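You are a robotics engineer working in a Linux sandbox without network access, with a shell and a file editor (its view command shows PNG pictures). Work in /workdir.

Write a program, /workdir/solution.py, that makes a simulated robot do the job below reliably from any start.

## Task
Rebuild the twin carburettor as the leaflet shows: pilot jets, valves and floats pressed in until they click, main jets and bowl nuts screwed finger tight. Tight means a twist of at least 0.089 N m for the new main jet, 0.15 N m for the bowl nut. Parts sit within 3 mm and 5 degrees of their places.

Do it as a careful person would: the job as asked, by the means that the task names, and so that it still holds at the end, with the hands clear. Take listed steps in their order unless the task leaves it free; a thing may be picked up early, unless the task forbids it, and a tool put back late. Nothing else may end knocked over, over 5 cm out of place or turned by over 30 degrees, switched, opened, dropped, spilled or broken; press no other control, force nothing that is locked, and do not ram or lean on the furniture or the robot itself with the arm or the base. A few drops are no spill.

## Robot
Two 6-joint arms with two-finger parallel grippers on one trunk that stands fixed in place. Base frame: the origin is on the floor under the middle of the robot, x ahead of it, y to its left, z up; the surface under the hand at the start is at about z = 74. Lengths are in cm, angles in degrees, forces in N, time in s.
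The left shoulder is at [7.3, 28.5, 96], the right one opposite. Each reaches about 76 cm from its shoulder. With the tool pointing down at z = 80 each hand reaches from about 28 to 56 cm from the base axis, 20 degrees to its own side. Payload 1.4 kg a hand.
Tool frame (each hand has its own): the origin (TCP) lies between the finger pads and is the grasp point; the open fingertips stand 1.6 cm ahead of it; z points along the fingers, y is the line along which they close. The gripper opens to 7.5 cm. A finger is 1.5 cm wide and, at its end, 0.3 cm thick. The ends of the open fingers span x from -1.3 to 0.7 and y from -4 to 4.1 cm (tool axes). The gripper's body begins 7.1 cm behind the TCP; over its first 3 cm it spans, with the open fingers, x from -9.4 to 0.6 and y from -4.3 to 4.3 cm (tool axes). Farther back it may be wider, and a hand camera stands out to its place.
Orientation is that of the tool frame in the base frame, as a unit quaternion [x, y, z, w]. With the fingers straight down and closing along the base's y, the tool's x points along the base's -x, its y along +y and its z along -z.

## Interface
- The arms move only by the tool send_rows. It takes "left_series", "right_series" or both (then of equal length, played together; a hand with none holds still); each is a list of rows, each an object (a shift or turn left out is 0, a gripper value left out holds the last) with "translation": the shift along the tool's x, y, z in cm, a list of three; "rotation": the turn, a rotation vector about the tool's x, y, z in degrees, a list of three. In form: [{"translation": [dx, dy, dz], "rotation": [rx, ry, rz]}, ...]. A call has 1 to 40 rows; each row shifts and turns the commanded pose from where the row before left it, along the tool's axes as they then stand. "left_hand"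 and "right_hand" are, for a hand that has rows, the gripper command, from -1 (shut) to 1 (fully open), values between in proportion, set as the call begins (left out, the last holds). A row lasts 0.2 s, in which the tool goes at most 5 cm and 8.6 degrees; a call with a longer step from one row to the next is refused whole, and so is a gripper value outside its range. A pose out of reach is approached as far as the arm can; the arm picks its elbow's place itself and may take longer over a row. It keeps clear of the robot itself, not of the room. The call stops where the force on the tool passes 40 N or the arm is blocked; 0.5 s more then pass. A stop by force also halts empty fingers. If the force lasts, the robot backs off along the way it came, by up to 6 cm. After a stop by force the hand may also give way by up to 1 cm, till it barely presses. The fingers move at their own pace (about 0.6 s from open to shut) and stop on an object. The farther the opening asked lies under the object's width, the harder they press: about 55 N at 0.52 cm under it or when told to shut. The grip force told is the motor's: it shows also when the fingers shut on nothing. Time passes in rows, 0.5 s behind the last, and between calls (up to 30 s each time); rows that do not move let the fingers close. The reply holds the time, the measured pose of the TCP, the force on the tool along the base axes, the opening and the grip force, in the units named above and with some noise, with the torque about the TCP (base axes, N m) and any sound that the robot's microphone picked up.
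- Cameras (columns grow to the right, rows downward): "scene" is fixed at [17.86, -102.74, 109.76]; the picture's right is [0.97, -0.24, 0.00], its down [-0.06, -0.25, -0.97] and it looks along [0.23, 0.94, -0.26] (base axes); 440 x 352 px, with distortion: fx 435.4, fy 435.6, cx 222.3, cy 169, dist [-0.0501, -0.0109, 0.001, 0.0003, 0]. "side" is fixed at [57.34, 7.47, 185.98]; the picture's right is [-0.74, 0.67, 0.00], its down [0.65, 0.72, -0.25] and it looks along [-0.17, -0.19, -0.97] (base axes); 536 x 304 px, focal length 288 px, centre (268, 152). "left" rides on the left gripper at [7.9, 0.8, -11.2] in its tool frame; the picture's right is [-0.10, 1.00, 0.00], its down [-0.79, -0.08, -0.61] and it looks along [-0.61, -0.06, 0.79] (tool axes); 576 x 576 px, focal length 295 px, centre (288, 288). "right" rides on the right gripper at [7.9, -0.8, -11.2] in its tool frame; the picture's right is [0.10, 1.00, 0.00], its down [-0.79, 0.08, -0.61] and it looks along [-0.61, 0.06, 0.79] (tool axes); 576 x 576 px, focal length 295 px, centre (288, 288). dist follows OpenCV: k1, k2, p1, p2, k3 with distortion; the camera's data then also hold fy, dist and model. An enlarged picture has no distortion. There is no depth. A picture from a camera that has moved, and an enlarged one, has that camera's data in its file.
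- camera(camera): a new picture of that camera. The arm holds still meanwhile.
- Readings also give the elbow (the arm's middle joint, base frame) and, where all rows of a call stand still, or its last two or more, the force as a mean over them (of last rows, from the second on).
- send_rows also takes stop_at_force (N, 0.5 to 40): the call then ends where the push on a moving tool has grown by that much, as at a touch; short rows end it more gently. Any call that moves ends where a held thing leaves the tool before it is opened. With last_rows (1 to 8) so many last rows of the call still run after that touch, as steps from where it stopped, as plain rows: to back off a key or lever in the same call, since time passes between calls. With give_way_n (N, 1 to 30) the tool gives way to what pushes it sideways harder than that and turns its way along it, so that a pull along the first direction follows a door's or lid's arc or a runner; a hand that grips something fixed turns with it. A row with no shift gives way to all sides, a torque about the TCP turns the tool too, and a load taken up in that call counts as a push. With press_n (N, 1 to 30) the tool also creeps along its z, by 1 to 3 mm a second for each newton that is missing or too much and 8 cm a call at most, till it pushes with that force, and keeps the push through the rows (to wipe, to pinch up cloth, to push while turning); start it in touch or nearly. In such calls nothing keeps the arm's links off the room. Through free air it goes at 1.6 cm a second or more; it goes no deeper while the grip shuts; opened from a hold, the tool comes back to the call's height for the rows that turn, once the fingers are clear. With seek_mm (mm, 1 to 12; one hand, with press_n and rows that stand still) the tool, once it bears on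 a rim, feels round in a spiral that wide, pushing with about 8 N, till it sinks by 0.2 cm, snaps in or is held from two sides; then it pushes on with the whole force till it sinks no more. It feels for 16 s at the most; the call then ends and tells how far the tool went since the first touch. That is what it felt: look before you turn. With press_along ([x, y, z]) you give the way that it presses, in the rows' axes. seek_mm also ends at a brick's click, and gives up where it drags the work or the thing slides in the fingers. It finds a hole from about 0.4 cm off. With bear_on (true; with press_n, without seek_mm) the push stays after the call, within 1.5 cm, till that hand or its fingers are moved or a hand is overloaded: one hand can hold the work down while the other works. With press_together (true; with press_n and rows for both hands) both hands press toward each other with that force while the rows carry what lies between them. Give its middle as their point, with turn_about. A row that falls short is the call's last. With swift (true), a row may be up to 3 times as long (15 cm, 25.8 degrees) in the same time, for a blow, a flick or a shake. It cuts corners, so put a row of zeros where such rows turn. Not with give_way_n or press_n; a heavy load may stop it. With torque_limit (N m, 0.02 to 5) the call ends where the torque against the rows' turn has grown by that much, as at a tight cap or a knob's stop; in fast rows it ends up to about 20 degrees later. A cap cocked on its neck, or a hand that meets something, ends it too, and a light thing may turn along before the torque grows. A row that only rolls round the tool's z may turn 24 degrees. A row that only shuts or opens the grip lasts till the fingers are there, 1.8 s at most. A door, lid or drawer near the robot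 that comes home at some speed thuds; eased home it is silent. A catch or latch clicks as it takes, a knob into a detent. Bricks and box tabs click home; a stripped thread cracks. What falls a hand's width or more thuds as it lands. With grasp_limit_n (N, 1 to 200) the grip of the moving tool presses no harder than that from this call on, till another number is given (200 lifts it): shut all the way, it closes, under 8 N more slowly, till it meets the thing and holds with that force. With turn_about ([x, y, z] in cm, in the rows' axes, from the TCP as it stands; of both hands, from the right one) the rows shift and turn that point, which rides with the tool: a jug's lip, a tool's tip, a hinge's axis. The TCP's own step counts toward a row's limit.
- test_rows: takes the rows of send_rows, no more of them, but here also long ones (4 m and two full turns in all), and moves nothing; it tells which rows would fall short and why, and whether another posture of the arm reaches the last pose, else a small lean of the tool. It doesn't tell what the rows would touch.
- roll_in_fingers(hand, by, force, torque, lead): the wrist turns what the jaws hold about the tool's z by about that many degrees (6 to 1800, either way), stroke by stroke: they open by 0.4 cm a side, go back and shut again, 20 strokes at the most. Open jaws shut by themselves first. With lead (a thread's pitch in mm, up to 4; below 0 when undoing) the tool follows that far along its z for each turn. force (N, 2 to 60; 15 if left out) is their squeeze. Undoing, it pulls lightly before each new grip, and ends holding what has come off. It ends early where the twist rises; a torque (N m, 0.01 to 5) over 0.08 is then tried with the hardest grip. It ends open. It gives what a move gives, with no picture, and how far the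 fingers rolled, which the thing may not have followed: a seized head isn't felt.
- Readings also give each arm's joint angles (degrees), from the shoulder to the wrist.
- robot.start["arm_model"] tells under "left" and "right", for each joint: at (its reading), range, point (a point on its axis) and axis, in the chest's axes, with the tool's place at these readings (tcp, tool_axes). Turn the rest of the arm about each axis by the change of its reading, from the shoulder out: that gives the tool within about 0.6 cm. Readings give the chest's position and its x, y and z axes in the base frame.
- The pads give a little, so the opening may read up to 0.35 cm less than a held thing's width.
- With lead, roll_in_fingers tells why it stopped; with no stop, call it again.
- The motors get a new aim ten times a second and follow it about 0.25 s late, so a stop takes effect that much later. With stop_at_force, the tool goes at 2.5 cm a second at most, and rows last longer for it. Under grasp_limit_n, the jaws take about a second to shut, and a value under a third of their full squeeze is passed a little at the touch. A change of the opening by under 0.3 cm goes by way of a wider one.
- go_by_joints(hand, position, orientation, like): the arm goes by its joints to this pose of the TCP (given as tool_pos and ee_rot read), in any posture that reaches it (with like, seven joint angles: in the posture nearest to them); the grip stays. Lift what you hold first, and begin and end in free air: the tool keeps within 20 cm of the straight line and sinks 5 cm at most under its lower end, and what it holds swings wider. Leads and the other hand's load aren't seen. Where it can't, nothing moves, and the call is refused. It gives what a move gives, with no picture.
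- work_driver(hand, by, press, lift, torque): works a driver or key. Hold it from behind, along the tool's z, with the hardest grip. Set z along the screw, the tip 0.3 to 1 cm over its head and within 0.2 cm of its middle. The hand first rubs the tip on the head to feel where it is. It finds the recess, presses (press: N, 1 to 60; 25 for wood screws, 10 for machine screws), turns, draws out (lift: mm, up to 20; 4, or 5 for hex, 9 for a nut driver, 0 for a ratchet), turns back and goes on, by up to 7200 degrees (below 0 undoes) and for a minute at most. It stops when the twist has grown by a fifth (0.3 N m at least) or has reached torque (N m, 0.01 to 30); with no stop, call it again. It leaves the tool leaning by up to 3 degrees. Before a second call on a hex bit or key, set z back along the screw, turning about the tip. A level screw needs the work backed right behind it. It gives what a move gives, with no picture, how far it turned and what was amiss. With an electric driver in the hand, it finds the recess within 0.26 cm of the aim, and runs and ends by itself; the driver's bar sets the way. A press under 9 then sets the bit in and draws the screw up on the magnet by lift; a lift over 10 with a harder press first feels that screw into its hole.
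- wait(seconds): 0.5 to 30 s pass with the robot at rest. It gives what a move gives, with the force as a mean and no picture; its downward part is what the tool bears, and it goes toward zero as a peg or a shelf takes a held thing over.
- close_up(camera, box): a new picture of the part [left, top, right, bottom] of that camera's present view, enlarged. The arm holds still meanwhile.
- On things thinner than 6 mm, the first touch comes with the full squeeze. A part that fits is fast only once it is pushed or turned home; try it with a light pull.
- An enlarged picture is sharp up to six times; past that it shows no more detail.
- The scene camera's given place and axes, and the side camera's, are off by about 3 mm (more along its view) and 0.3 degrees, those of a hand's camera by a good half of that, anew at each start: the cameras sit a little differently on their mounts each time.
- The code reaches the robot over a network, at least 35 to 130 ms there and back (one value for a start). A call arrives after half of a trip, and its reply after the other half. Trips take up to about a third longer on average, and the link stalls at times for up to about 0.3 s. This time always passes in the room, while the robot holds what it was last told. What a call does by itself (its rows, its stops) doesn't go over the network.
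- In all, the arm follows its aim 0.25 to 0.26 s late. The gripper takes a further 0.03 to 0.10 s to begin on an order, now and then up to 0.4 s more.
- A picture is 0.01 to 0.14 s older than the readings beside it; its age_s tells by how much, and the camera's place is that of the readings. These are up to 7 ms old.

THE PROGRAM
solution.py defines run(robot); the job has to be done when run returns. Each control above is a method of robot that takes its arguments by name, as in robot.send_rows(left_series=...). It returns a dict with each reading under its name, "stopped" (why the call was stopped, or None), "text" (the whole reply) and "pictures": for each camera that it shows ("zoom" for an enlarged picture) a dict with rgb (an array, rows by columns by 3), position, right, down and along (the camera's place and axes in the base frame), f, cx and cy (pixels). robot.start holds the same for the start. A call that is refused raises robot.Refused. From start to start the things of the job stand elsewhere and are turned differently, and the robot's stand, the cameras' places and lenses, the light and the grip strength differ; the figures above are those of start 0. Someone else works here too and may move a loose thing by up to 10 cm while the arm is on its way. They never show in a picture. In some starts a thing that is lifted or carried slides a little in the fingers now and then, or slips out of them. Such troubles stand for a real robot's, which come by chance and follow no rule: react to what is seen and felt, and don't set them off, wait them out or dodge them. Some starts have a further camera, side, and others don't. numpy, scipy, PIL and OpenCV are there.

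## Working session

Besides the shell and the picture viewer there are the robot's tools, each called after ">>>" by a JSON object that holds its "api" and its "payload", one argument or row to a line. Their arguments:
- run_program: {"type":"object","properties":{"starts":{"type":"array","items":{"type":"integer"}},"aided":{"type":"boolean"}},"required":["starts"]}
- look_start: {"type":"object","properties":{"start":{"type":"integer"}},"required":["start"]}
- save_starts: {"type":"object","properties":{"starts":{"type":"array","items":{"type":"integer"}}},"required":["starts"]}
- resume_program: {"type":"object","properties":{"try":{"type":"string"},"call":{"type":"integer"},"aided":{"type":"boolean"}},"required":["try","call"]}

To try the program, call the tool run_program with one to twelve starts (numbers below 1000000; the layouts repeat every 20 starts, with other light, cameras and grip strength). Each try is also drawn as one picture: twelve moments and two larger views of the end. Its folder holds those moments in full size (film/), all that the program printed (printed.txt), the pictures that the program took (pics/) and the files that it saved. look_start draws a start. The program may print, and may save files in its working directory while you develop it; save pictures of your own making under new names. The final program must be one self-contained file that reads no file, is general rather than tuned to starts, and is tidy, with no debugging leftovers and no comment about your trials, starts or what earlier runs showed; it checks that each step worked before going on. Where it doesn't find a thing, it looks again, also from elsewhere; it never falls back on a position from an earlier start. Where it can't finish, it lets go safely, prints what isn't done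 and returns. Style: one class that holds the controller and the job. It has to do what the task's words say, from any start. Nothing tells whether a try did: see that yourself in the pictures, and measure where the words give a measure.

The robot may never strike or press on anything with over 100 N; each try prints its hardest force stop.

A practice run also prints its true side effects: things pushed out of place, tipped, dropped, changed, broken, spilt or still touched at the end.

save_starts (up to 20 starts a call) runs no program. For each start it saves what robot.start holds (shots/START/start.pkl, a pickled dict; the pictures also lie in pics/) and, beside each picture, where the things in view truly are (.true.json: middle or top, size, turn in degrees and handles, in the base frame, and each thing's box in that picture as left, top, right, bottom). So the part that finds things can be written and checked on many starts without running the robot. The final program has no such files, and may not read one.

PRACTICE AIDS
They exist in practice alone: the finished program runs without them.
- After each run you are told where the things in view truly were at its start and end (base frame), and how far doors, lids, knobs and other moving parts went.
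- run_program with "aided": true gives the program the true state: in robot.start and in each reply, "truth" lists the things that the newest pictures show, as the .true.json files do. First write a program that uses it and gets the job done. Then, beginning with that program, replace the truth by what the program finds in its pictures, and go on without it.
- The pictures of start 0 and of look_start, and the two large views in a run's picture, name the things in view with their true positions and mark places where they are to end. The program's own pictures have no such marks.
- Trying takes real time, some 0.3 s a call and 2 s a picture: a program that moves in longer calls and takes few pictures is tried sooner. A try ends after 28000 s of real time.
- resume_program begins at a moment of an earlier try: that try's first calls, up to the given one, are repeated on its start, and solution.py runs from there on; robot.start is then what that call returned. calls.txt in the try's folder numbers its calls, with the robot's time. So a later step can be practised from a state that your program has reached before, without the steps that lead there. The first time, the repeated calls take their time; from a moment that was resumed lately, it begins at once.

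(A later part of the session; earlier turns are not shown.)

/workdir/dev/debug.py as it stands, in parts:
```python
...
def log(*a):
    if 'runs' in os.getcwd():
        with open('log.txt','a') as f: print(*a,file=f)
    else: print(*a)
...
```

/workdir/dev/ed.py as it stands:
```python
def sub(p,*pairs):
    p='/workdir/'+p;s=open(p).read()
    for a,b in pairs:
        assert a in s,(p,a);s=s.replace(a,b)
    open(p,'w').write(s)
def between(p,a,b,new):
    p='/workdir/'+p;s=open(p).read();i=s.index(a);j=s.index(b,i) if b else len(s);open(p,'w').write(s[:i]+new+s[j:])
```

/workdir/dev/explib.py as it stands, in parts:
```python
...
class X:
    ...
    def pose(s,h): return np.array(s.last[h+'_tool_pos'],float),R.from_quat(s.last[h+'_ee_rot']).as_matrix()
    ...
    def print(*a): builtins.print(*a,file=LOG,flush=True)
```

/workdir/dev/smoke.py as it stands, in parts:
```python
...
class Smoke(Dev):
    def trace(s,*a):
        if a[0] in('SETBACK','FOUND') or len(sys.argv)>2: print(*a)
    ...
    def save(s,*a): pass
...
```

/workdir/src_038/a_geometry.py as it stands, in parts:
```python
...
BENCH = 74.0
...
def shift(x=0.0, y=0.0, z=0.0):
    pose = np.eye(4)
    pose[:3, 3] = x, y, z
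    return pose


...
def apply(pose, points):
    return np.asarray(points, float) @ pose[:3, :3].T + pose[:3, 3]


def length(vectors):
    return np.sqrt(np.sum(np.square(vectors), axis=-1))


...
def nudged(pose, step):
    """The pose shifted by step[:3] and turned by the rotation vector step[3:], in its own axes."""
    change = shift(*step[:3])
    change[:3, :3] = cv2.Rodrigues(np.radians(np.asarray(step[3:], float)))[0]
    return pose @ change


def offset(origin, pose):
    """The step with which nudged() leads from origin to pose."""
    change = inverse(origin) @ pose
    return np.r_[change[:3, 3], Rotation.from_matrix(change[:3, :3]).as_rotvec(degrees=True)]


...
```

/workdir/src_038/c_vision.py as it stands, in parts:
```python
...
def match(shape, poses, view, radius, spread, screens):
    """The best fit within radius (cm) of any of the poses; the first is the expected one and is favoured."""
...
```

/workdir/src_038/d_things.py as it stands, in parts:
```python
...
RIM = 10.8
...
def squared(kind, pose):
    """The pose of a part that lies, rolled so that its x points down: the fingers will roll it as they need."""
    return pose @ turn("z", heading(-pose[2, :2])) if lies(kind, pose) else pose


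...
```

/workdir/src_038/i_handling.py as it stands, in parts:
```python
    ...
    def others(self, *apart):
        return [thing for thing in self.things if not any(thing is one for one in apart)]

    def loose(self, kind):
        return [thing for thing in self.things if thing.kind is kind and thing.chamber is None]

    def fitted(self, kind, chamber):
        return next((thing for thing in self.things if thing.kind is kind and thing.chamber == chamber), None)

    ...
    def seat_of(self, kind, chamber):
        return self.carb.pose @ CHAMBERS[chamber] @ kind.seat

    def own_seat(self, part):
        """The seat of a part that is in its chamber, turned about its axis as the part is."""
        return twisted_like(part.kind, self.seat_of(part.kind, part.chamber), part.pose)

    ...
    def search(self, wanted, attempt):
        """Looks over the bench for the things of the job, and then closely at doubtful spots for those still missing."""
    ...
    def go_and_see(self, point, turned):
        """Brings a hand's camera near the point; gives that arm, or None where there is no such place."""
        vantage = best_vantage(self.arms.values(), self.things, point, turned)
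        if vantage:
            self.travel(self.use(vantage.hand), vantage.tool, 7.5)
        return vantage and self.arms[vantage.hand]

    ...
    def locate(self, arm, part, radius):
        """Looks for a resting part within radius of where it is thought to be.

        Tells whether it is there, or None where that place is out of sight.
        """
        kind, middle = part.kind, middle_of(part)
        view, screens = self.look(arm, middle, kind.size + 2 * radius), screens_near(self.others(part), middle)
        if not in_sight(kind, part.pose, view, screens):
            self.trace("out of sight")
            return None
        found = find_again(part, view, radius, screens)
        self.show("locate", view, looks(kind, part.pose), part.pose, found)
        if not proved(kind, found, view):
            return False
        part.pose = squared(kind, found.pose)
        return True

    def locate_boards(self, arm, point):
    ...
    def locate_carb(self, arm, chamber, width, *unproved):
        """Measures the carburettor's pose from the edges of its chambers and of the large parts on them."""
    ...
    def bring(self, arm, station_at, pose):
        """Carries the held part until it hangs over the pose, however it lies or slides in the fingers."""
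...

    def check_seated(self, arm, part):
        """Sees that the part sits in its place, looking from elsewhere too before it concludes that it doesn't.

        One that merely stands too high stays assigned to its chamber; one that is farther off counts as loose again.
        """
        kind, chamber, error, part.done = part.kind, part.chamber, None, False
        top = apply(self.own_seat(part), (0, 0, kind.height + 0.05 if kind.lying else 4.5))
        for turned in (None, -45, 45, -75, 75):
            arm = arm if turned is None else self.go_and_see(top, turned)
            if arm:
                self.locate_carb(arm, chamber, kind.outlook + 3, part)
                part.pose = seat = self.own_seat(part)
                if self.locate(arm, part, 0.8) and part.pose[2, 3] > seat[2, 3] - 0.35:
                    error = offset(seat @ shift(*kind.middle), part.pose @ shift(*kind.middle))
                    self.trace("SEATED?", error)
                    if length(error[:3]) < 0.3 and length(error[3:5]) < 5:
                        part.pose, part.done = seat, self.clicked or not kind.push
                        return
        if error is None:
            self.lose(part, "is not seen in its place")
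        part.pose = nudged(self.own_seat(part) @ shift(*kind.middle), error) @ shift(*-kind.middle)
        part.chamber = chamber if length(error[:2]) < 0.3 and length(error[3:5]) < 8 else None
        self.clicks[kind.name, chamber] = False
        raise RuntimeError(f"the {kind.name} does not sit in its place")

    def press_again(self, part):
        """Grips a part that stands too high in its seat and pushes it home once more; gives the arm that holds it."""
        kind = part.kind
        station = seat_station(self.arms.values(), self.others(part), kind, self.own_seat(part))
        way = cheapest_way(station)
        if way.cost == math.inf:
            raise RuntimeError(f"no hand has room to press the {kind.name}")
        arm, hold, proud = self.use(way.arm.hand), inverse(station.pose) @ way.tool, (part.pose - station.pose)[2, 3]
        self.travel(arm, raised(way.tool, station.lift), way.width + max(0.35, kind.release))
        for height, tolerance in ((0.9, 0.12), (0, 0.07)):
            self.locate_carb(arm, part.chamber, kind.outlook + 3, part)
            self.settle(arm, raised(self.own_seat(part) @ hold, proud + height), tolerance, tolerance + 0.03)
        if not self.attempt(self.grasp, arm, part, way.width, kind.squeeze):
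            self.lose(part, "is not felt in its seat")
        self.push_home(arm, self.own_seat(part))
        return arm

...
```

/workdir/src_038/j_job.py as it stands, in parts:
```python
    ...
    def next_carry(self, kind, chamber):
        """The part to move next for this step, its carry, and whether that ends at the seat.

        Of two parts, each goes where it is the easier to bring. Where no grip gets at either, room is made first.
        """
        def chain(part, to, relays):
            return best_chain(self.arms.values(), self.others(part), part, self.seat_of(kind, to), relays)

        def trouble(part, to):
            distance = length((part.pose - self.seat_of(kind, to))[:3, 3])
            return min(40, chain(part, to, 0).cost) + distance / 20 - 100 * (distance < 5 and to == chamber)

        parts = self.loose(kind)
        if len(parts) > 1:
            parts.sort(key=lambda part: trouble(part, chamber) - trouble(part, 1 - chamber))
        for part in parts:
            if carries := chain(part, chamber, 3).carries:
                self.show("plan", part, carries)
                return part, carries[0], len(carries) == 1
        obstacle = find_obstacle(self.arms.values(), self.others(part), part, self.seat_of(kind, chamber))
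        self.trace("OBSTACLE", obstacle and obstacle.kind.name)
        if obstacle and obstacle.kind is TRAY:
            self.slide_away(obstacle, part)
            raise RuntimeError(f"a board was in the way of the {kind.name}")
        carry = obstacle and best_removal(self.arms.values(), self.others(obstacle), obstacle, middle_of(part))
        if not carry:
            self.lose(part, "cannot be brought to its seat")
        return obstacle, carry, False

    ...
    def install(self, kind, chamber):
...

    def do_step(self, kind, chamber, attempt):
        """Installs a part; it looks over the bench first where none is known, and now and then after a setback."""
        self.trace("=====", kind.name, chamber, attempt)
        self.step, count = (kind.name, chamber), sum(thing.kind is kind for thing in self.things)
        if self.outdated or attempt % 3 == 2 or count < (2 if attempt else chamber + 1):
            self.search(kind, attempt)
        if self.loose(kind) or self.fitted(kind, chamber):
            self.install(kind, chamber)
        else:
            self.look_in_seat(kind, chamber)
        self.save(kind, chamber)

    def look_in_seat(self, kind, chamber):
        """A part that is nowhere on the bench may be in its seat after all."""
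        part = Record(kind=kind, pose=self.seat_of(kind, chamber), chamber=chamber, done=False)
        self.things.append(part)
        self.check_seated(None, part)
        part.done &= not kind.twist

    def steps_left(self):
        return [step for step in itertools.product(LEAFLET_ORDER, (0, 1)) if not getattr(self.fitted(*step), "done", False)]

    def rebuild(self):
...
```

```bash
cd /workdir && cat src/d_things.py src/c_vision.py
```

```text
from c_vision import *


# ---------------------------------------------------------------- the things of the job

RIM = 10.8
RACK = 3.4
CHAMBERS = (shift(-5.5, 0, RIM), shift(5.5, 0, RIM))
SIDES = (-1, 1)

# In tool axes: the middle of the pads, the corners of the fingertips and the camera.
PAD = np.array([0.2, 0.0, 1.28])
TIP = np.array([[-0.38, 0.0, 1.6], [0.63, 0.0, 1.6]])
EYE = np.array([7.9, 0.0, -11.2])


def frame_pieces(low, high, at=np.eye(4)):
    """The rounded frame that a chamber's wall and a gasket have in common."""
    pieces = [loft([rounded(3.3, 4.2, 0.91, low), rounded(3.3, 4.2, 0.91, high), rounded(2.6, 3.5, 0.53, high),
                    rounded(2.6, 3.5, 0.53, low)], at, solid=False)]
    for half in (at, at @ turn("z", 180)):
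        pieces += [block((2.6, 3.3), (-3.5, 3.5), (low, high), half, seen=False),
                   block((-3.1, 3.1), (3.5, 4.2), (low, high), half, 0.3, seen=False)]
    return pieces


def ear_pieces(height):
    return [lathe([(0.65, 0), (0.65, height), (0.31, height), (0.31, 0)], shift(0, 4.65 * side)) for side in SIDES]


def chamber_pieces(at):
    pieces = frame_pieces(-0.8, 0, at) + [
        lathe([(0.635, -0.8), (0.635, 1.55), (0.585, 1.6), (0.505, 1.6), (0.395, 1.5)], at),
        lathe([(0.525, -0.8), (0.525, 0.6), (0.375, 0.6), (0.255, 0.5)], at @ shift(0, -1.8)),
        lathe([(0.685, -0.8), (0.685, 0), (0.525, 0), (0.415, -0.1)], at @ shift(0, 1.7)),
        block((-3.2, 3.2), (-4.1, 4.1), (-1.2, -0.8), at, 0.9, seen=False)]
    for side in SIDES:
        dowel, fork = at @ shift(0, 4.65 * side), at @ shift(0.95 * side, 3)
        pieces += [lathe([(0.65, -0.78), (0.65, -0.05), (0.6, 0), (0.25, 0), (0.25, 0.945), (0.1, 1.1)], dowel),
                   block((-0.2, 0.2), (-0.375, 0.375), (-0.8, 0.98), fork),
                   block((-0.2, 0.2), (-0.375, -0.335), (0.98, 1.5), fork),
                   block((-0.2, 0.2), (0.335, 0.375), (0.98, 1.5), fork),
                   block((-0.2, 0.2), (-0.375, 0.375), (0.5, 1.5), fork, seen=False)]
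    return pieces


def body_pieces():
    pieces = [block((-11.2, 11.2), (-7, 5.4), (0, 1.2)), block((-9, 9), (-4.5, 3), (4.5, 8), seen=False)]
    for side in SIDES:
        pieces += [lathe([(4.5, 1.2), (4.5, 2.5), (3, 4.2), (3.2, 9.6)], shift(5.5 * side), seen=False),
                   lathe([(2.5, -5.3), (3, 5.4)], shift(5.5 * side, 0, 6.5) @ turn("x", -90), seen=False)]
    return pieces


def float_pieces():
    rings = [rounded(0.66 - inset, 2.38 - inset, 0.51 - inset, z)
             for inset, z in ((0.175, 0), (0, 0.175), (0, 2.195), (0.175, 2.37))]
    return [loft(rings, shift(1.695 * side, -0.26)) for side in SIDES] + [
        block((-1.19, 1.19), (1.22, 2.07), (1.85, 2.07)), block((-0.6, 0.6), (2.07, 3.21), (1.87, 2.07)),
        lathe([(0.12, -1.18), (0.12, 1.18)], shift(0, 3, 1.98) @ turn("y", 90))]


def bowl_pieces():
    return ear_pieces(0.4) + [
        loft([rounded(3.3, 4.2, 0.91, 0), rounded(3.3, 4.2, 0.91, 0.4), rounded(2.8, 3.7, 0.65, 0.4),
              *(rounded(2.8 - inset, 3.7 - inset, 0.65 - inset, z)
                for inset, z in ((0, 2.8), (0.04, 2.93), (0.13, 3.04), (0.28, 3.1)))]),
        loft([rounded(2.6, 3.5, 0.53, z) for z in (0, 0.2)], solid=False),
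        lathe([(1.31, 3.1), (1.31, 3.5), (1.02, 3.5), (0.93, 3.41)]),
        block((-0.08, 0.08), (1.3, 3.05), (3.1, 3.3)), block((-0.08, 0.08), (-3.05, -1.3), (3.1, 3.3))]


def tray_pieces():
    return [block((-10, 10), (-12, 12), (0, 0.8)), block((-9, 9), (-11.2, -8.4), (0.8, 3.4)),
            lathe([(0.55, 0.8), (0.55, 2.1), (0.45, 2.2)], shift(5, -3.8)),
            *(block((0.8, 9.2), (y - 0.4, y + 0.4), (0.8, 1.8)) for y in (3.1, 8.5)),
            *(lathe([(radius, 3.39), (radius, 3.4)], shift(x, -9.8))
              for x, radius in ((-6.6, 0.41), (2.2, 0.27), (6.6, 0.42)))]


def finger_pieces(opening, levels, stroke=0):
    """levels: each a z of the tool with the finger's back and front edge and its inner and outer face there."""
    return [loft([rounded((front - back) / 2, (outer - inner) / 2 + stroke / 4, 0, z)
                  + [(front + back) / 2, side * (opening + inner + outer - stroke / 2) / 2, 0]
                  for z, back, front, inner, outer in levels]) for side in SIDES]


def hand_shape(opening, stroke=0):
    """The space that the gripper and its camera take up while the fingers close by stroke from this opening."""
    reach = max(4.7, opening / 2 + 2.7)
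    fingers = finger_pieces(opening, ((-6.2, -9.4, 0.7, 0.3, 2.4), (-5.1, -9.4, 0.7, 0.25, 2.4),
                                      (-3.5, -5.5, 0.7, 0.18, 1.5), (-2, -3.85, 0.7, 0.1, 1.0),
                                      (-0.42, -2.22, 0.7, 0.02, 0.62), (0.97, -0.92, 0.7, 0, 0.38),
                                      (1.38, -0.92, 0.66, 0, 0.31), (1.6, -0.38, 0.63, 0, 0.27)), stroke)
    shape = make_shape(fingers + [
        block((-9.7, 0.9), (-reach, reach), (-8.5, -6.0)), lathe([(3.3, -20), (3.3, -8.3)], shift(-4.4)),
        block((-1.5, 8.5), (-1.2, 1.2), (-13.2, -11.8)), block((8.3, 10.7), (-2.3, 2.3), (-14, -11.4))], 0.15)
    tip = shape.points[:, 2] > -0.4
    shape.cloud = np.vstack([shape.corners[shape.corners[:, 2] > -7], shape.corners[shape.corners[:, 0] > 8],
                             shape.points[tip], thinned(shape.points[~tip], 2.2)])
    return shape


def fingertips(opening):
    shape = make_shape(finger_pieces(opening, ((-2, -3.85, 0.7, 0.2, 0.94), (-0.42, -2.22, 0.7, 0.02, 0.51),
                                               (1.4, -0.45, 0.7, -0.01, 0.19), (1.6, -0.1, 0.55, 0.03, 0.19))), 0.04)
    tip = shape.points[:, 2] > -0.3
    shape.points, shape.tangents, shape.faces = shape.points[tip], shape.tangents[tip], shape.faces[tip]
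    return contour_of(shape)


Hold = collections.namedtuple("Hold", "point width turn", defaults=[np.eye(4)])


def girths(*places):
    """Holds across the axis of a turned part, from their heights and widths."""
    return [Hold((0, 0, z), width) for z, width in places]


def by_the_ends(height):
    return [Hold((0, y, height / 2), height, turn("x", 90 * side)) for side in SIDES for y in (0, -0.25, 0.25)]


def make_kind(name, pieces, spacing, ring=(), **traits):
    """A kind of thing, with its origin at its foot. The traits of a part are:

    ring: the heights between which it wears a black sealing ring.
    seat: its place in a chamber. period: the turn after which it looks the same (0 if round).
    holds: where the pads may take it, each with the width there and the turn of the hand.
    makeshifts: further holds that only serve to move it about. ledge: how low the fingertips may reach at its head.
    squeeze: the grip (N). release: how far the fingers may open in the chamber.
    graze: how far the hand's generous outline may overlap the chamber's, as planned and as the part is then held.
    pins: the points that have to meet the chamber's holes, dowels or forks. entry: how far over its seat they first do.
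    sink: how far it has to go on from there to count as entered. outlook: how wide a picture shows its seat's setting.
    push: the most that may be needed to click it in (N). twist: the torque that screws it tight, with a margin (N m).
    thread: how far over its seat the thread begins.
    lying: the height of its foot and its lean, for each way to rest on its side. hole: its place in a board's rack.
    tips: the turns about its x at which a large part that has fallen over is set down on the way to its foot.
    """
    shape = make_shape(pieces, spacing)
    low, high = shape.corners.min(0), shape.corners.max(0)
    cloud = np.vstack([thinned(shape.corners, 2 * spacing), thinned(shape.points[shape.sharp], 4 * spacing)])
    usual = {"seat": None, "period": 0, "holds": [], "makeshifts": [], "ledge": math.inf, "squeeze": 30, "release": 0.8,
             "graze": (0.15, 0.5), "pins": [(0, 0, 0)], "sink": 0.4, "outlook": 8, "push": 0, "twist": 0, "thread": 0,
             "lying": [], "tips": (), "hole": None, "floors": ()}
    return Record(name=name, pieces=pieces, shape=shape, contour=contour_of(shape, ring), cloud=cloud,
                  middle=(low + high) / 2, height=high[2], size=length(high - low), **{**usual, **traits})


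TUBE = make_kind("emulsion tube", [lathe([
    (0.26, 0), (0.375, 0.12), (0.375, 2.3), (0.55, 2.3), (0.55, 2.44), (0.52, 2.47), (0.55, 2.5), (0.55, 3.155),
    (0.52, 3.2), (0.375, 3.2), (0.275, 3.1)])], 0.04,
    seat=shift(0, 0, -0.7), holds=girths((2.75, 1.1)),
    makeshifts=girths((0.4, 0.75), (1.4, 0.75), (3.2, 1.1)) + by_the_ends(3.2),
    release=0.3, entry=2.3, lying=[(0.37, 85.6)], hole=(-6.6, -9.8, RACK))
PILOT = make_kind("pilot jet", [lathe([
    (0.14, 0), (0.24, 0.1), (0.24, 1.2), (0.382, 1.2), (0.422, 1.24), (0.422, 2.155), (0.382, 2.2), (0.075, 2.2),
    (0.075, 2.19)]), lathe([(0.26, 0.89), (0.26, 1.05)])], 0.04,
    ring=(0.89, 1.05), seat=shift(0, -1.8, -0.6), holds=girths((1.78, 0.84)),
    makeshifts=girths((0.4, 0.5), (1.45, 0.84), (2.15, 0.84)) + by_the_ends(2.2),
    ledge=1.46, release=0.3, entry=1.2, push=16, lying=[(0.42, 90)], hole=(2.2, -9.8, RACK))
VALVE = make_kind("float valve", [lathe([
    (0.28, 0), (0.4, 0.12), (0.4, 0.78), (0.46, 0.78), (0.5, 0.82), (0.5, 1.54), (0.46, 1.58), (0.16, 1.58),
    (0.16, 1.68), (0.1, 1.74)]), lathe([(0.415, 0.36), (0.415, 0.56)])], 0.04,
    ring=(0.36, 0.56), seat=shift(0, 1.7, -0.78), holds=[Hold((x, 0, 1.52), 1.0) for x in (0, -0.15, 0.13)],
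    makeshifts=girths((0.12, 0.82), (1.15, 1.0), (1.65, 1.0)) + by_the_ends(1.74),
    release=0.14, graze=(0.06, 0.1), entry=0.78, sink=-0.1, push=22, lying=[(0.5, 90)], hole=(6.6, -9.8, RACK))
MAIN = make_kind("main jet", [
    lathe([(0.17, 0), (0.25, 0.08), (0.25, 0.6)]), lathe([(0.08, 1.49), (0.08, 1.5)]),
    loft([hexagon(0.78, 0.6), hexagon(0.9, 0.66), hexagon(0.9, 1.44), hexagon(0.78, 1.5)])], 0.04,
    seat=shift(0, 0, 1.9), period=60, holds=girths((1.12, 0.9)),
    makeshifts=girths((0.1, 0.5), (1.5, 0.9)) + by_the_ends(1.5),
    ledge=0.68, entry=0.6, sink=0.2, twist=0.165, thread=0.24, lying=[(0.45, 90)], hole=(-2.2, -9.8, RACK))
FLOAT = make_kind(
    "float", float_pieces(), 0.1, seat=shift(0, 0, -0.75), period=360,
    holds=[Hold((0, 1.0, 1.4), 4.7, turn("z", 90 * side)) for side in SIDES], tips=(90, 180),
    pins=[(0.95 * side, 3, 1.98) for side in SIDES], entry=0.75, sink=0.2, outlook=14, push=13)
FLOAT_HINGE = make_shape(float_pieces()[2:], 0.05)
GASKET = make_kind(
    "gasket", frame_pieces(0, 0.2) + ear_pieces(0.2), 0.1, seat=shift(), period=180,
    holds=[Hold((0, 0, 0.15), 6.6, turn("z", 90))],
    makeshifts=[Hold((x, y, 0.15), 0.7, turn("z", yaw + half)) for half in (0, 180)
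                for x, y, yaw in ((2.95, 0, 90), (2.95, -2.3, 90), (2.95, 2.3, 90), (-1.6, 3.85, 0), (1.6, 3.85, 0))],
    squeeze=6, pins=[(0, 4.65 * side, 0) for side in SIDES], entry=1.65, sink=0.9, outlook=16)
BOWL = make_kind(
    "bowl", bowl_pieces(), 0.12, seat=shift(0, 0, 0.2), period=180, holds=[Hold((0, 0, 1.8), 5.6, turn("z", 90))],
    makeshifts=[Hold((0, y, 0.2), 6.6, turn("z", 90)) for y in (0, -2.2, 2.2)], tips=(58, 180),
    pins=[(0, 4.65 * side, 0) for side in SIDES], entry=1.45, sink=1.0, outlook=40)
NUT = make_kind("bowl nut", [
    lathe([(0.85, 0), (0.9, 0.05), (0.9, 2.77), (1.25, 2.77), (1.25, 2.89), (1.21, 2.93)]),
    lathe([(0.74, 0), (0.74, 0.01)]), loft([hexagon(1.7, 2.93), hexagon(1.7, 3.86), hexagon(1.58, 3.93)])], 0.06,
    seat=shift(0, 0, 0.93), period=60, holds=girths((3.45, 1.7)),
    makeshifts=girths((0.6, 1.8), (1.6, 1.8)) + by_the_ends(3.93),
    ledge=3.08, entry=2.77, outlook=16, twist=0.28, thread=0.46, lying=[(0.89, 82.7), (2.26, 112.4)])
LEAFLET_ORDER = (TUBE, PILOT, VALVE, MAIN, FLOAT, GASKET, BOWL, NUT)

CHAMBER_PIECES = [piece for at in CHAMBERS for piece in chamber_pieces(at)]
CARB = make_kind("carburettor", CHAMBER_PIECES + body_pieces(), 0.1, period=360, floors=(1.2, RIM - 0.8))
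TRAY = make_kind("parts board", tray_pieces(), 0.3, period=360, floors=(0.8, 1.8, RACK),
                 holds=[Hold((x, -9.8, 2.6), 2.8, turn("z", yaw)) for x in (-4.4, 0, 2.2, 4.4) for yaw in (0, 180)])
LEAFLET = make_kind("leaflet", [block((0, 0.2), (-21, 21), (0, 30), shift(0, 0, 0.2) @ turn("y", 30))], 0.3, period=360)
STAND = make_kind("robot's stand", [block((-12, 16), (-43, 43), (83, 89))], 0.5)
OWN_STAND = Record(kind=STAND, pose=np.eye(4), chamber=None)
WRIST = make_kind("wrist", [lathe([(4, 0), (4, 11)]), block((-11, 0), (-4, 4), (-3.6, 7))], 0.5)


def lies(kind, pose):
    return bool(kind.lying) and abs(pose[2, 2]) < 0.7


def on_its_side(kind):
    return [shift(-kind.height / 2, 0, foot) @ turn("y", lean) for foot, lean in kind.lying]


def upturned(kind):
    return shift(0, 0, kind.height) @ turn("y", 180)


def tipped(kind, degrees):
    pose = turn("x", degrees) @ shift(*-kind.middle)
    return raised(pose, -apply(pose, kind.cloud)[:, 2].min())


def squared(kind, pose):
    """The pose of a part that lies, rolled so that its x points down: the fingers will roll it as they need."""
    return pose @ turn("z", heading(-pose[2, :2])) if lies(kind, pose) else pose


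def twisted_like(kind, pose, other):
    """The pose, turned about its axis as near to the other as will do just as well for that kind."""
    twist = heading((inverse(pose) @ aimed(other, pose[:3, 2]))[:3, 0])
    return pose @ turn("z", twist - wrap(twist, kind.period) if kind.period >= 180 else twist)


def twists_of(kind):
    """The turns about its axis to try on a part whose hexagon may stand any way."""
    return (0, -15, 15, 30) if kind.period == 60 else (0,)


def looks(kind, pose):
    """The edges to look for: on a turned part that lies, the shine runs lengthwise and drowns the creases."""
    return kind.contour if lies(kind, pose) else kind.shape


@functools.lru_cache(maxsize=2)
def assembly(seated):
    """The chambers with their large parts, given as pairs of a name and a chamber."""
    return make_shape(CHAMBER_PIECES + [
        loft(piece.rings, CHAMBERS[chamber] @ kind.seat @ piece.at, piece.seen, piece.solid)
        for kind in LEAFLET_ORDER for chamber in (0, 1) if (kind.name, chamber) in seated for piece in kind.pieces], 0.08)
from b_shapes import *


# ---------------------------------------------------------------- matching shapes to pictures

def outline(shape, pose, view, screens=(), most=500):
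    """The shape's edge samples that the view can see: points (own axes), pixels, image normals, length (cm)."""
    eye = view.pose[:3, 3]
    facing = np.einsum("nfi,ni->nf", shape.faces, apply(inverse(pose), eye) - shape.points) > 0
    index = np.nonzero(np.where(shape.sharp, facing.any(1), facing[:, 0] != facing[:, 1]))[0]
    pixels = project(view, apply(pose, shape.points[index]))
    index = index[((pixels > 4) & (pixels < np.array(view.rgb.shape[1::-1]) - 5)).all(1)]
    stride = max(1, math.ceil(len(index) / most))
    index = index[::stride]
    for screen in [(shape, pose, -0.03), *screens]:
        index = index[~hidden(screen[0], screen[1], eye, apply(pose, shape.points[index]), screen[2])]
    points = shape.points[index]
    pixels = project(view, apply(pose, points))
    along = unit(project(view, apply(pose, points + 0.01 * shape.tangents[index])) - pixels)
    return Record(points=points, pixels=pixels, normals=along[:, ::-1] * [1, -1],
                  length=len(index) * stride * shape.spacing)


def smoothed(view, level):
    """The picture with evened-out contrast, halved in size level times."""
    if level not in view.cache:
        view.cache[level] = cv2.pyrDown(smoothed(view, level - 1)) if level else cv2.GaussianBlur(
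            np.log(np.arange(256, dtype=np.float32) + 40)[view.rgb], (0, 0), 0.8)
    return view.cache[level]


def edges_across(view, seen, reach):
    """Offsets (pixels) and strengths (0 to 1) of the picture's edges along each normal of an outline."""
    level = min(3, max(0, math.ceil(math.log2(reach / 8))))
    scale, count = 2 ** level, math.ceil(reach / 2 ** level) + 2
    steps = np.arange(-count, count + 1)
    spots = (seen.pixels / scale)[:, None] + steps[:, None] * seen.normals[:, None]
    along = (seen.normals[:, ::-1] * [1, -1])[:, None]
    lines = [cv2.remap(smoothed(view, level), (spots + k * along).astype(np.float32), None, cv2.INTER_LINEAR,
                       borderMode=cv2.BORDER_REPLICATE) for k in (-1.5, 0, 1.5)]
    profile = sum(lines) / 3
    slope, sideways = length(profile[:, 2:] - profile[:, :-2]) / 2, length(lines[2] - lines[0])[:, 2:-2] / 3
    before, middle, after = slope[:, :-2], slope[:, 1:-1], slope[:, 2:]
    peak = (middle > before) & (middle >= after) & (sideways < 0.6 * middle)
    fine = 0.5 * (after - before) / np.maximum(2 * middle - before - after, 1e-6)
    return (steps[2:-2] + np.where(peak, fine, 0)) * scale, peak * middle ** 2 / (middle ** 2 + 0.025 ** 2)


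def fit(shape, pose, views, spread, reaches, screens=(), prior=None, slack=0.0):
    """Moves the pose until the shape's edges lie on the pictures' edges.

    spread: how far (cm, degrees, own axes) it may be from prior. reaches: how far (cm) to look, round by round.
    slack: how far (cm) each view's own aim may be off. Gives the pose, the share of the outline that lies on
    edges, the outline's length and the pose's uncertainty.
    """
    prior = pose if prior is None else prior
    stiffness = 1 / np.square(np.r_[spread, np.full(2 * len(views), slack)] + 1e-4)
    aims = np.zeros(2 * len(views))
    result = Record(pose=pose, share=0.0, length=0.0, sigma=np.array(spread, float))
    for reach in reaches:
        terms = []
        for i, view in enumerate(views):
            seen = outline(shape, pose, view, [*screens, *view.screens])
            if len(seen.points) < 8:
                continue
            to_camera = inverse(view.pose) @ pose
            local = apply(to_camera, seen.points)
            zoom = view.f / np.median(local[:, 2])
            pull = np.column_stack([seen.normals, -np.sum(seen.normals * local[:, :2], axis=1) / local[:, 2]])
            pull = (pull * view.f / local[:, 2:]) @ to_camera[:3, :3]
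            rates = np.zeros((len(pull), len(stiffness)))
            rates[:, :3], rates[:, 3:6] = pull, np.radians(np.cross(seen.points, pull))
            rates[:, 6 + 2 * i:8 + 2 * i] = seen.normals * zoom
            seen.pixels += aims[2 * i:2 * i + 2] * zoom
            width = max(2.5, reach * zoom)
            terms.append((rates, *edges_across(view, seen, width), width, seen.length))
        if not terms:
            return result
        state, step = np.r_[offset(prior, pose), aims], np.zeros(len(stiffness))
        for narrow in (0.6, 0.5, 0.4, 0.3, 0.3):
            matrix, vector, on_edges = np.diag(stiffness), -stiffness * state, 0.0
            for rates, offsets, strengths, width, span in terms:
                sigma = max(1.0, narrow * width)
                weights = strengths * np.exp(-0.5 * ((offsets - (rates @ step)[:, None]) / sigma) ** 2)
                best = np.arange(len(weights)), weights.argmax(1)
                weighted = rates.T * weights[best] * min(1.0, 60 / len(rates)) / sigma ** 2
                matrix, vector = matrix + weighted @ rates, vector + weighted @ offsets[best]
                on_edges += span * weights[best].mean()
            step = np.linalg.solve(matrix, vector)
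        pose, aims = nudged(pose, step[:6]), aims + step[6:]
        total = sum(term[4] for term in terms)
        result = Record(pose=pose, share=on_edges / total, length=total / len(terms),
                        sigma=np.sqrt(np.diag(np.linalg.inv(matrix)))[:6])
    return result


def edge_directions(image):
    """Per pixel the edge's direction as a complex number of doubled angle, fading where there is none."""
    across, down = (cv2.Sobel(image, cv2.CV_32F, *order, scale=1 / 8) for order in ((1, 0), (0, 1)))
    xx, yy, xy = ((a * b) @ np.ones(3, np.float32) for a, b in ((across, across), (down, down), (across, down)))
    return (np.dstack([xx - yy, 2 * xy]) / (xx + yy + np.float32(0.04 ** 2))[..., None]).view(np.complex64)[..., 0]


def agreement(shape, pose, view, radius, cell, screens):
    """The outline, with how well its directions agree with the picture's when it is slid across it.

    It is slid by up to radius (cm) in steps of about cell (cm), which are scale pixels long.
    """
    seen = outline(shape, pose, view, [*screens, *view.screens], most=160)
    if len(seen.points) < 8:
        return None
    zoom = view.f / apply(inverse(view.pose), pose[:3, 3])[2]
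    level = min(3, max(0, round(math.log2(cell * zoom))))
    seen.scale = 2 ** level
    seen.steps = min(60, math.ceil(radius * zoom / seen.scale))
    if (level, "directions") not in view.cache:
        view.cache[level, "directions"] = np.pad(edge_directions(smoothed(view, level)), 61)
    windows = np.lib.stride_tricks.sliding_window_view(view.cache[level, "directions"], (2 * seen.steps + 1,) * 2)
    columns, rows = np.round(seen.pixels / seen.scale).astype(int).T + 61 - seen.steps
    wanted = ((seen.normals @ [1, -1j]) ** 2).astype(np.complex64)
    seen.scores = np.tensordot(wanted, windows[rows, columns], 1).real / len(rows)
    return seen


def slid(shape, pose, view, radius, screens):
    """The pose, moved by up to radius (cm) at about its height to where it suits the view best, after its score."""
    seen = agreement(shape, pose, view, radius, shape.spacing, screens)
    if seen is None:
        return 0.0, pose
    pixels = (np.array(cv2.minMaxLoc(seen.scores)[3]) - seen.steps) * seen.scale
    ray = apply(pose, seen.points.mean(0)) - view.pose[:3, 3]
    move = view.pose[:3, :2] @ pixels * (ray @ view.pose[:3, 2]) / view.f
    weighted = ray * [1, 1, 4 + 30 * move @ move]
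    move -= ray * (move @ weighted) / (ray @ weighted)
    return seen.scores.max() * math.sqrt(seen.length), shift(*move) @ pose


def match(shape, poses, view, radius, spread, screens):
    """The best fit within radius (cm) of any of the poses; the first is the expected one and is favoured."""
    def fit_from(start, reach, favour=1.0):
        found = fit(shape, start, [view], spread, np.geomspace(reach, 0.5, 5) * shape.spacing, screens)
        return favour * found.share * math.sqrt(found.length), found

    if view is None:
        return Record(pose=poses[0], share=0.0, length=0.0)
    first, *rest = (slid(shape, pose, view, radius, screens) for pose in poses)
    fits = [fit_from(start, reach, 1.05 if start is first[1] else 1.0)
            for _, start in [first, *sorted(rest, key=lambda item: -item[0])[:2]] for reach in (2.5, 5)]
    if max(found.share for _, found in fits) < 0.5:
        moves = np.random.default_rng(0).normal(0, 0.25, (20, 3)) * [1, 1, 0.7]
        fits += [fit_from(shift(*move) @ poses[0], 4, 0.9) for move in moves]
    return max(fits, key=lambda item: item[0])[1]
```

```bash
cd /workdir && cat dev/x_drop.py; python - <<'E'
import glob,re
for f in sorted(glob.glob('runs/0[23]*_start*/log.txt')):
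    kind=None;t0=None;last=''
    L=open(f).read().splitlines()
    for i,l in enumerate(L):
        m=re.match(r'\s*(\d+) t(\d+) (.*)',l)
        if not m: continue
        t=int(m[2]);s=m[3]
        if s.startswith('====='): kind=s[6:]
        if s.startswith('shut'): t0=t
        if 'SETBACK' in s and 'left the tool' in s: print(f[5:-8],kind,'dt',t-(t0 or 0),s[8:26],'| after',last[:40])
        last=s
E
grep -h -B1 "SEATED?" runs/03[3-8]_start*/log.txt | grep locate | awk '{for(i=1;i<=NF;i++) if($i=="share") print $(i+1)}' | python -c "
import sys,numpy as np
a=np.array([float(x) for x in sys.stdin]);print(len(a),np.histogram(a,np.arange(.3,1,.05)))"; dev/lg 038 78 540 600 | head -20; cat dev/debug.py
```

```text
import traceback
MAXFAILS=30
def drop(s,part,ch):
    kind=part.kind;s.step=(kind.name,ch)
    carry=best_chain(s.arms.values(),s.others(part),part,s.seat_of(kind,ch),1).carries[0];arm=s.use(carry.hand)
    if not s.pick(arm,part,carry): return
    R=route(arm,raised(carry.leave.tool,carry.end.lift),s.others(part),arm.opening);k=int(len(R)*s.rnd.uniform(.15,.8))
    s.send(arm,R[:k]);s.send(arm,R[k:k+2],part.width+1);arm.held=None;s.things=s.others(part)
    s.drops.append((kind.name,apply(arm.tool,PAD)));log('DROP',s.drops[-1])
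    s.send(arm,[forward(arm.hand,within_reach(arm.hand,raised(arm.tool,5)))])
def run(robot):
    s=Dev(Spy(robot));s.done=[];s.drops=[];s.rnd=np.random.default_rng(START());s.step=('x',0)
    try:
        s.inspect=lambda spot:None
        s.search(FLOAT,0)
        for ch in(0,1):
            for kind in(FLOAT,GASKET,BOWL,NUT):
                P=[p for p in s.loose(kind) if not getattr(p,'was',0)]
                if P: s.attempt(drop,s,min(P,key=lambda p:length((p.pose-s.seat_of(kind,ch))[:3,3])+(ch*2-1)*p.pose[1,3]),ch) or s.free_hands()
            s.search(FLOAT,0)
            log('TRUTH',[(t['name'][-5:],t['centre'],t['tilt']) for t in s.robot.truth.values() if NAMES.get(t['name']) in (FLOAT,GASKET,BOWL,NUT)] if 0 else [(t['name'][-5:],t['centre'],t['tilt']) for t in s.robot.truth.values() if t['name'][-4:] in ('loat','sket','bowl',' nut')])
        for ch in(0,1):
            s.step=('gasket',ch)
            if s.loose(GASKET): log('GASKET',s.attempt(s.install,GASKET,ch) or (s.free_hands(),))
    except Exception: log('CRASH',traceback.format_exc())
    s.trace('END',len(s.done),'cpu',time.process_time(),'mem',resource.getrusage(0).ru_maxrss//1024)
023_start19 main jet 1 0 dt 11 stopped in row 3 ( | after tighten 88.03 0.12 0.76
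023_start5 bowl nut 1 0 dt 4 stopped in row 9 ( | after bring 2.42 0.27 [ 20.  45. -32.  67.   3
026_start15 gasket 0 0 dt 4 stopped in row 5 ( | after bring 3.72 0.1 [-40.  48. -28.  54.  13.
026_start6 bowl nut 0 0 dt 3 stopped in row 3 ( | after bring 2.87 0.2 [ 26.  48. -34.  46.   2.
027_start24 gasket 1 0 dt 5 stopped in row 11  | after bring 4.84 -0.03 [ 36.  25.  10.  47.   
033_start18 None dt 5 stopped in row 8 ( | after shut 1.61 26.7 [-0.11 -0.01  3.36]
034_start40 float valve 0 0 dt 4 stopped in row 11  | after bring 5.97 0.06 [ 28.  52. -36.  59.   2
034_start46 gasket 1 0 dt 2 stopped in row 5 ( | after shut 6.56 5.7 [ 0.   -0.09  0.21]
034_start46 bowl 0 0 dt 4 stopped in row 10  | after bring 7.99 0.34 [-41.  58. -41.  35.  26
034_start52 pilot jet 1 0 dt 8 stopped in row 27  | after bring 2.61 0.17 [ 19.  21.  13.  49.   8
037_start65 bowl 1 0 dt 2 stopped in row 5 ( | after shut 5.56 26.4 [-0.   -0.    1.75]
037_start67 bowl nut 1 0 dt 2 stopped in row 4 ( | after shut 1.6 28.7 [ 0.04 -0.    3.57]
037_start67 bowl nut 1 1 dt 2 stopped in row 4 ( | after shut 1.6 27.8 [0.   0.   3.54]
037_start69 bowl 0 0 dt 4 stopped in row 7 ( | after bring 4.45 0.36 [-33.  46. -29.  61. -16
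037_start69 bowl nut 0 0 dt 4 stopped in row 8 ( | after bring 2.88 0.28 [-33.  41. -25.  55.  -9
037_start77 float valve 0 0 dt 4 stopped in row 9 ( | after bring 15.16 -0.07 [-24.  57. -43.  52.  
037_start77 main jet 0 0 dt 18 stopped in row 3 ( | after tighten 96.67 0.12 0.8
037_start77 bowl 1 0 dt 5 stopped in row 12  | after bring 5.38 0.4 [ 36.  50. -33.  56. -25.
038_start63 bowl 1 0 dt 4 stopped in row 8 ( | after bring 4.37 0.39 [ 17.  44. -24.  51.  -8
038_start69 gasket 0 0 dt 6 stopped in row 20  | after bring 5.07 -0.03 [-33.  47. -25.  57. -1
038_start87 main jet 0 0 dt 10 stopped in row 1 ( | after stroke 180 179.68 [-0.12  0.  ] h 0.43 t
038_start92 float valve 0 0 dt 14 stopped in row 6 ( | after lower 0 [ 0.16 -0.11] h 0.81 tilt 0.4 F 
038_start92 float valve 0 4 dt 22 stopped in row 23  | after held [-0.  0.  0.] [0.  0.1 0. ] share 0
387 (array([  0,   0,   1,   3,   9,  21,  13,  33,  87, 115,  67,  29,   9]), array([0.3 , 0.35, 0.4 , 0.45, 0.5 , 0.55, 0.6 , 0.65, 0.7 , 0.75, 0.8 ,
       0.85, 0.9 , 0.95]))
545 t889 FOUND [] []
545 t889 PLAN [ 23.8 -17.1 75.3] up 1.00 [l 30/.09>30/.16 c17 @[41.4 -5.3 84.1]]
547 t918 locate [.18 .04 .12] [ .7 -.1 .2] share .78 len 76.2
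549 t920 settled 2 [ .03 -.02 .07]
550 t922 settled 1 [ .04 -.02 .08]
551 t922 locate [ .01 -.03 -.01] [-.1 . -. ] share .67 len 78.0
552 t923 settled 1 [-.03 -.02 -.06]
553 t924 shut 4.6 27.5 [. .97 1.46]
554 t926 bring 6.26 .17 [-49. 43. -18. 45. 23. -48.]
557 t935 held [.05 .01 .01] [ .4 .3 -.2] share .64 len 73.6
557 t935 bring 5.18 .18 [-48. 43. -18. 45. 23. -48.]
558 t935 carb [.05 .13 .11] [-.1 .1 .1] share .71 len 155.0
558 t935 settled 0 [ .08 .08 -.31]
559 t938 settled 1 [.07 .09 .2 ]
560 t938 carb [ .01 -.07 -.07] [-.1 -. -. ] share .75 len 94.0
566 t943 settled 6 [-.05 -.06 .03]
566 t943 hover [.05 .07] h .96 tilt .2 F [-1.2, .7, .1] Tz .01 op 4.60
567 t945 lower 0 [-.08 -. ] h .45 tilt .1 F [1.0, -.3, .3] Tz .01 op 4.60
 # 568 send_rows None ['heard: snap']
568 t948 press 4 [-.12 .01] h -.11 tilt .2 F [-.61, .84, 4.3] Tz -.09 op 4.60
import pickle,time,sys,resource
cv2.setNumThreads(1)
np.set_printoptions(precision=2,suppress=True,linewidth=200)
def log(*a):
    if 'runs' in os.getcwd():
        with open('log.txt','a') as f: print(*a,file=f)
    else: print(*a)
def pack(v): return {**{k:x for k,x in vars(v).items() if k not in('rgb','cache','screens')},'jpg':cv2.imencode('.jpg',v.rgb[...,::-1],[cv2.IMWRITE_JPEG_QUALITY,96,cv2.IMWRITE_JPEG_SAMPLING_FACTOR,cv2.IMWRITE_JPEG_SAMPLING_FACTOR_444])[1]}
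class Spy:
    def __init__(s,r,n=0):
        s.r=r;s.start=r.start;s.Refused=r.Refused;s.n=n;s.truth={};s.now=[];s.take(r.start);s.cmd={};s.fr=[];s.tag=None
        if n: s.start={**s.wait(seconds=.5),'pictures':pickle.load(open('/workdir/shots/0/start.pkl','rb'))['pictures']}
    def take(s,o):
        if o.get('truth'): s.now=o['truth']
        for t in o.get('truth') or []: s.truth[t['name'],tuple(np.round(t['centre']))]=t
    def __getattr__(s,name):
        def f(**k):
            o=getattr(s.r,name)(**k);s.n+=1;s.take(o)
            for h in HANDS:
                if h+'_tool_pos' not in o: continue
                rd=lambda o:np.r_[np.c_[Rotation.from_quat(o[h+'_ee_rot']).as_matrix(),o[h+'_tool_pos']],[[0,0,0,1]]]
                c=s.cmd.get(h,rd(s.start))
                for row in k.get(h+'_series',[]): c=nudged(c,row['translation']+row['rotation'])
                s.cmd[h]=rd(o) if o.get('stopped') and h+'_series' in k else c
                if h+'_series' in k: s.fr.append((s.n,h,np.degrees(backward(h,s.cmd[h])),np.degrees(backward(h,rd(o))),len(k[h+'_series']),o[h+'_contact_force'],getattr(s,'tag',None)))
            extra=[l for l in o['text'].split('\n') if not l.startswith(('left','right','chest','clock','taken','head'))]
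            extra=[l for l in extra if not l.startswith(('stopped','stops so'))]
            if os.path.exists('/workdir/STOP') or os.path.exists('STOP'): raise Exception('STOP')
            if (extra and name not in('close_up','camera')) or o.get('stopped'): log('   #',s.n,name,o.get('stopped'),extra)
            return o
        return f
NAMES={'emulsion tube':TUBE,'new pilot jet':PILOT,'float valve':VALVE,'new main jet':MAIN,'carburettor float':FLOAT,'bowl gasket':GASKET,'carburettor bowl':BOWL,'bowl nut':NUT,'twin carburettor':CARB}
def from_truth(truth):
    T=[Record(kind=STAND,pose=np.eye(4),chamber=None)]
    for t in truth:
        k=NAMES.get(t['name'])
        if k:
            T.append(Record(kind=k,pose=shift(*t['centre'][:2],t['foot_top_z'][0])@turn('z',t['yaw'])@shift(0,-k.middle[1]),chamber=None))
            if k is GASKET and t['centre'][2]<78: T.append(Record(kind=TRAY,pose=T[-1].pose@shift(-5,-5.8,-1.8),chamber=None))
    return T
def overlay(v,items,size=400,crop=1.0):
    P=[outline(s,p,v,v.screens,most=500).pixels for s,p in items];A=np.vstack(P+[np.zeros((0,2))])
    lo,w=np.zeros(2),v.rgb.shape[1]
    if crop and len(A)>3: w=min(w,max(np.ptp(A,axis=0))*1.3*crop);lo=np.clip((A.min(0)+A.max(0))/2-w/2,0,v.rgb.shape[1]-w)
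    k=size/w;im=cv2.warpAffine(v.rgb,np.array([[k,0,-k*lo[0]],[0,k,-k*lo[1]]]),(size,size),flags=cv2.INTER_CUBIC)
    for pts,c in zip(P,[(255,0,0),(0,255,0),(0,128,255)]*9):
        for p in (pts-lo)*k: cv2.circle(im,(int(round(p[0]*8)),int(round(p[1]*8))),4,c,-1,cv2.LINE_AA,3)
    return np.ascontiguousarray(im[::-1,::-1])
KINDS={k.name:k for k in LEAFLET_ORDER+(CARB,TRAY,LEAFLET,STAND)}
lean=lambda t:math.degrees(math.atan2(-t[2,0],-t[2,2]))
def plain(things): return [{**vars(t),'kind':t.kind.name} for t in things]
def unplain(L): return [Record(**{**t,'kind':KINDS[t['kind']]}) for t in L]
class Dev(Rebuilder):
    def trace(s,*a): log('%d t%.0f'%(s.robot.n,s.reading['clock']),*[round(float(x),2) if isinstance(x,float) else x for x in a])
    def show(s,tag,*a):
        os.makedirs('v',exist_ok=True);n='v/%04d_%s'%(s.robot.n,tag)
        if tag=='plan':
            return s.trace('PLAN',middle_of(a[0]).round(1),'up %.2f'%a[0].pose[2,2],*['[%s %.0f/%.2f>%.0f/%.2f c%.0f @%s]'%(k.hand[0],lean(k.take.tool),k.take.room,lean(k.leave.tool),k.leave.room,k.cost,k.end.pose[:3,3].round(1)) for k in a[1]])
        if tag=='survey':
            if s.carb: pickle.dump(([pack(v) for v in a[0]],plain(s.things),list(s.robot.truth.values()),getattr(s,'drops',[])),open(n+'.p','wb'))
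            return
        if tag=='inspect':
            pickle.dump(([pack(v) for v in a[0]],a[1],plain(s.things),s.robot.now),open(n+'.p','wb'))
            return s.trace('INSPECT',a[1].round(1),len(a[0]),*['%s %.2f %s %s;'%(t.kind.name,t.proof,middle_of(t).round(1),t.pose[:3,2].round(1)) for t in sorted(a[2],key=lambda t:-t.proof)[:3]])
        v,shape,before,f=a
        if v is None: return s.trace(tag,'NO VIEW')
        c=shift(*shape.points.mean(0));s.trace(tag,(f.pose@c-before@c)[:3,3],offset(before,f.pose)[3:].round(1),'share %.2f len %.1f'%(f.share,f.length))
        cv2.imwrite(n+'.jpg',overlay(v,[(shape,f.pose)])[...,::-1]);pickle.dump((pack(v),before,f.pose,plain(s.things),s.step),open(n+'.p','wb'))
    def rel(s,arm,seat):
        P=arm.tool@arm.held.grip;h=heading(arm.tool[:3,1])-90;R=s.reading
        return '%s h %.2f tilt %.1f F %s Tz %s op %.2f'%(turn('z',-h)[:2,:3]@(P-seat)[:3,3],s.height_over(arm,seat),angle(P[:3,2],seat[:3,2]),R.get(arm.hand+'_mean force',R[arm.hand+'_contact_force']),R[arm.hand+'_ft_torque'][2],arm.opening)
    def attempt(s,step,*a):
        ok=super().attempt(step,*a)
        if not ok:
            os.makedirs('v',exist_ok=True);arm=min(s.arms.values(),key=lambda a:a.tool[2,3]);log('   at',arm.hand,apply(arm.tool,PAD).round(1),'lean %.0f'%lean(arm.tool),np.degrees(arm.joints).round(),'op',arm.opening)
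            cv2.imwrite('v/%04d_fail.jpg'%s.robot.n,np.asarray(s.robot.camera(camera=arm.hand)['pictures'][arm.hand]['rgb'],np.uint8)[::-1,::-1,::-1])
        s.fails=getattr(s,'fails',0)+(not ok)
        if s.fails>=MAXFAILS: raise Exception('too many setbacks')
        return ok
    def survey(s,x):
        s.robot.truth={};return super().survey(x)
    def do_step(s,kind,ch,n):
        return super().do_step(kind,ch,n)
    def save(s,name,ch=None):
        if ch is not None:
            s.done.append(s.step);s.trace('DONE',name.name,ch,'cpu %.0f'%time.process_time(),[(t['centre'],t['tilt']) for t in s.robot.now if NAMES.get(t['name']) is name]);name=name.name.replace(' ','')+str(ch)
        pickle.dump(dict(arms={h:vars(a) for h,a in s.arms.items()},things=plain(s.things),done=s.done),open('state_%04d_%s.p'%(s.robot.n,name),'wb'))
    def restore(s,f):
        d=pickle.load(open(f,'rb'));s.things=unplain(d['things']);s.carb=[t for t in s.things if t.kind is CARB][0];s.done=d['done']
        for t in s.things: t.done=getattr(t,'done',(t.kind.name,t.chamber) in s.done)
        for h,a in d['arms'].items(): s.arms[h]=Record(**{'lag':np.zeros(6),'mishaps':[],**a})
        s.note(s.reading)
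def yaw_of(T): return heading(T[:3,1])-90
def START(): return int(os.getcwd().split('start')[-1].split('_')[0])
```

```bash
cd /workdir && cat > /tmp/e1.py <<'E'
exec(open('/workdir/dev/ed.py').read())
sub('src/i_handling.py',
("""        part.pose = squared(kind, found.pose)
        return True
""","""        part.pose, part.proof = squared(kind, found.pose), found.share
        return True
"""))
between('src/i_handling.py','    def check_seated(self','    def press_again(self','''    def look_in_seat(self, arm, part):
        """Tells whether the part is seen in or near its seat, looking from elsewhere too until that is settled.

        One that merely stands too high stays assigned to its chamber; one that is farther off counts as loose again.
        """
        kind, chamber, error, evidence, part.done = part.kind, part.chamber, None, 0, False
        top = apply(self.own_seat(part), (0, 0, kind.height + 0.05 if kind.lying else 4.5))
        for turned in (None, -45, 45, -75, 75):
            arm = arm if turned is None else self.go_and_see(top, turned)
            if arm:
                self.locate_carb(arm, chamber, kind.outlook + 3, part)
                part.pose = seat = self.own_seat(part)
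                if self.locate(arm, part, 0.8) and part.pose[2, 3] > seat[2, 3] - 0.35:
                    error = offset(seat @ shift(*kind.middle), part.pose @ shift(*kind.middle))
                    self.trace("SEATED?", error)
                    in_place = length(error[:3]) < 0.3 and length(error[3:5]) < 5
                    evidence += (part.proof - 0.3) * (1 if in_place else -0.3)
                    if in_place and evidence > 0.22:
                        part.pose, part.done = seat, self.clicked or not kind.push
                        return True
        if error is None:
            self.things = self.others(part)
            return False
        part.pose = nudged(self.own_seat(part) @ shift(*kind.middle), error) @ shift(*-kind.middle)
        part.chamber = chamber if length(error[:2]) < 0.3 and length(error[3:5]) < 8 else None
        self.clicks[kind.name, chamber] = False
        return True

    def check_seated(self, arm, part):
        if not self.look_in_seat(arm, part):
            raise RuntimeError(f"the {part.kind.name} is not seen in its place")
        if not part.done:
            raise RuntimeError(f"the {part.kind.name} is not home")

''')
between('src/j_job.py','    def do_step(self','    def steps_left(self','''    def do_step(self, kind, chamber, attempt):
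        """Installs a part. One that has been lost is looked for in its seat and then all over the bench."""
        def known():
            return sum(thing.kind is kind for thing in self.things)

        self.trace("=====", kind.name, chamber, attempt)
        self.step = kind.name, chamber
        if attempt and known() < 2 and not self.outdated and not self.fitted(kind, chamber):
            part = Record(kind=kind, pose=self.seat_of(kind, chamber), chamber=chamber)
            self.things.append(part)
            self.look_in_seat(None, part)
            part.done &= not kind.twist
            if part.done:
                return
        if self.outdated or attempt % 3 == 2 or known() < (2 if attempt else chamber + 1):
            self.search(kind, attempt)
        if not self.loose(kind) and not self.fitted(kind, chamber):
            raise RuntimeError(f"no {kind.name} is to be seen")
        self.install(kind, chamber)
        self.save(kind, chamber)

''')
sub('src/j_job.py',
("""        Of two parts, each goes where it is the easier to bring. Where no grip gets at either, room is made first.
""","""        Of two parts, each goes where it is the easier to bring, but one that has fallen on the carburettor goes first.
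        Where no grip gets at either, room is made.
"""),
("""            distance = length((part.pose - self.seat_of(kind, to))[:3, 3])
            return min(40, chain(part, to, 0).cost) + distance / 20 - 100 * (distance < 5 and to == chamber)
""","""            return min(40, chain(part, to, 0).cost) + length((part.pose - self.seat_of(kind, to))[:3, 3]) / 20

        def low(part):
            return apply(part.pose, kind.cloud)[:, 2].max() < BENCH + RIM - 2
"""),
("parts.sort(key=lambda part: trouble(part, chamber) - trouble(part, 1 - chamber))","parts.sort(key=lambda part: (low(part), trouble(part, chamber) - trouble(part, 1 - chamber)))"))
E
python /tmp/e1.py; cat dev/ed.py; grep -n "RIM - 2" src/*.py
```

```text
def sub(p,*pairs):
    p='/workdir/'+p;s=open(p).read()
    for a,b in pairs:
        assert a in s,(p,a);s=s.replace(a,b)
    open(p,'w').write(s)
def between(p,a,b,new):
    p='/workdir/'+p;s=open(p).read();i=s.index(a);j=s.index(b,i) if b else len(s);open(p,'w').write(s[:i]+new+s[j:])
src/i_handling.py:45:                       if thing.kind.seat is None and thing.kind is not TRAY or thing.pose[2, 3] > BENCH + RIM - 2]
src/j_job.py:16:            return apply(part.pose, kind.cloud)[:, 2].max() < BENCH + RIM - 2
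```

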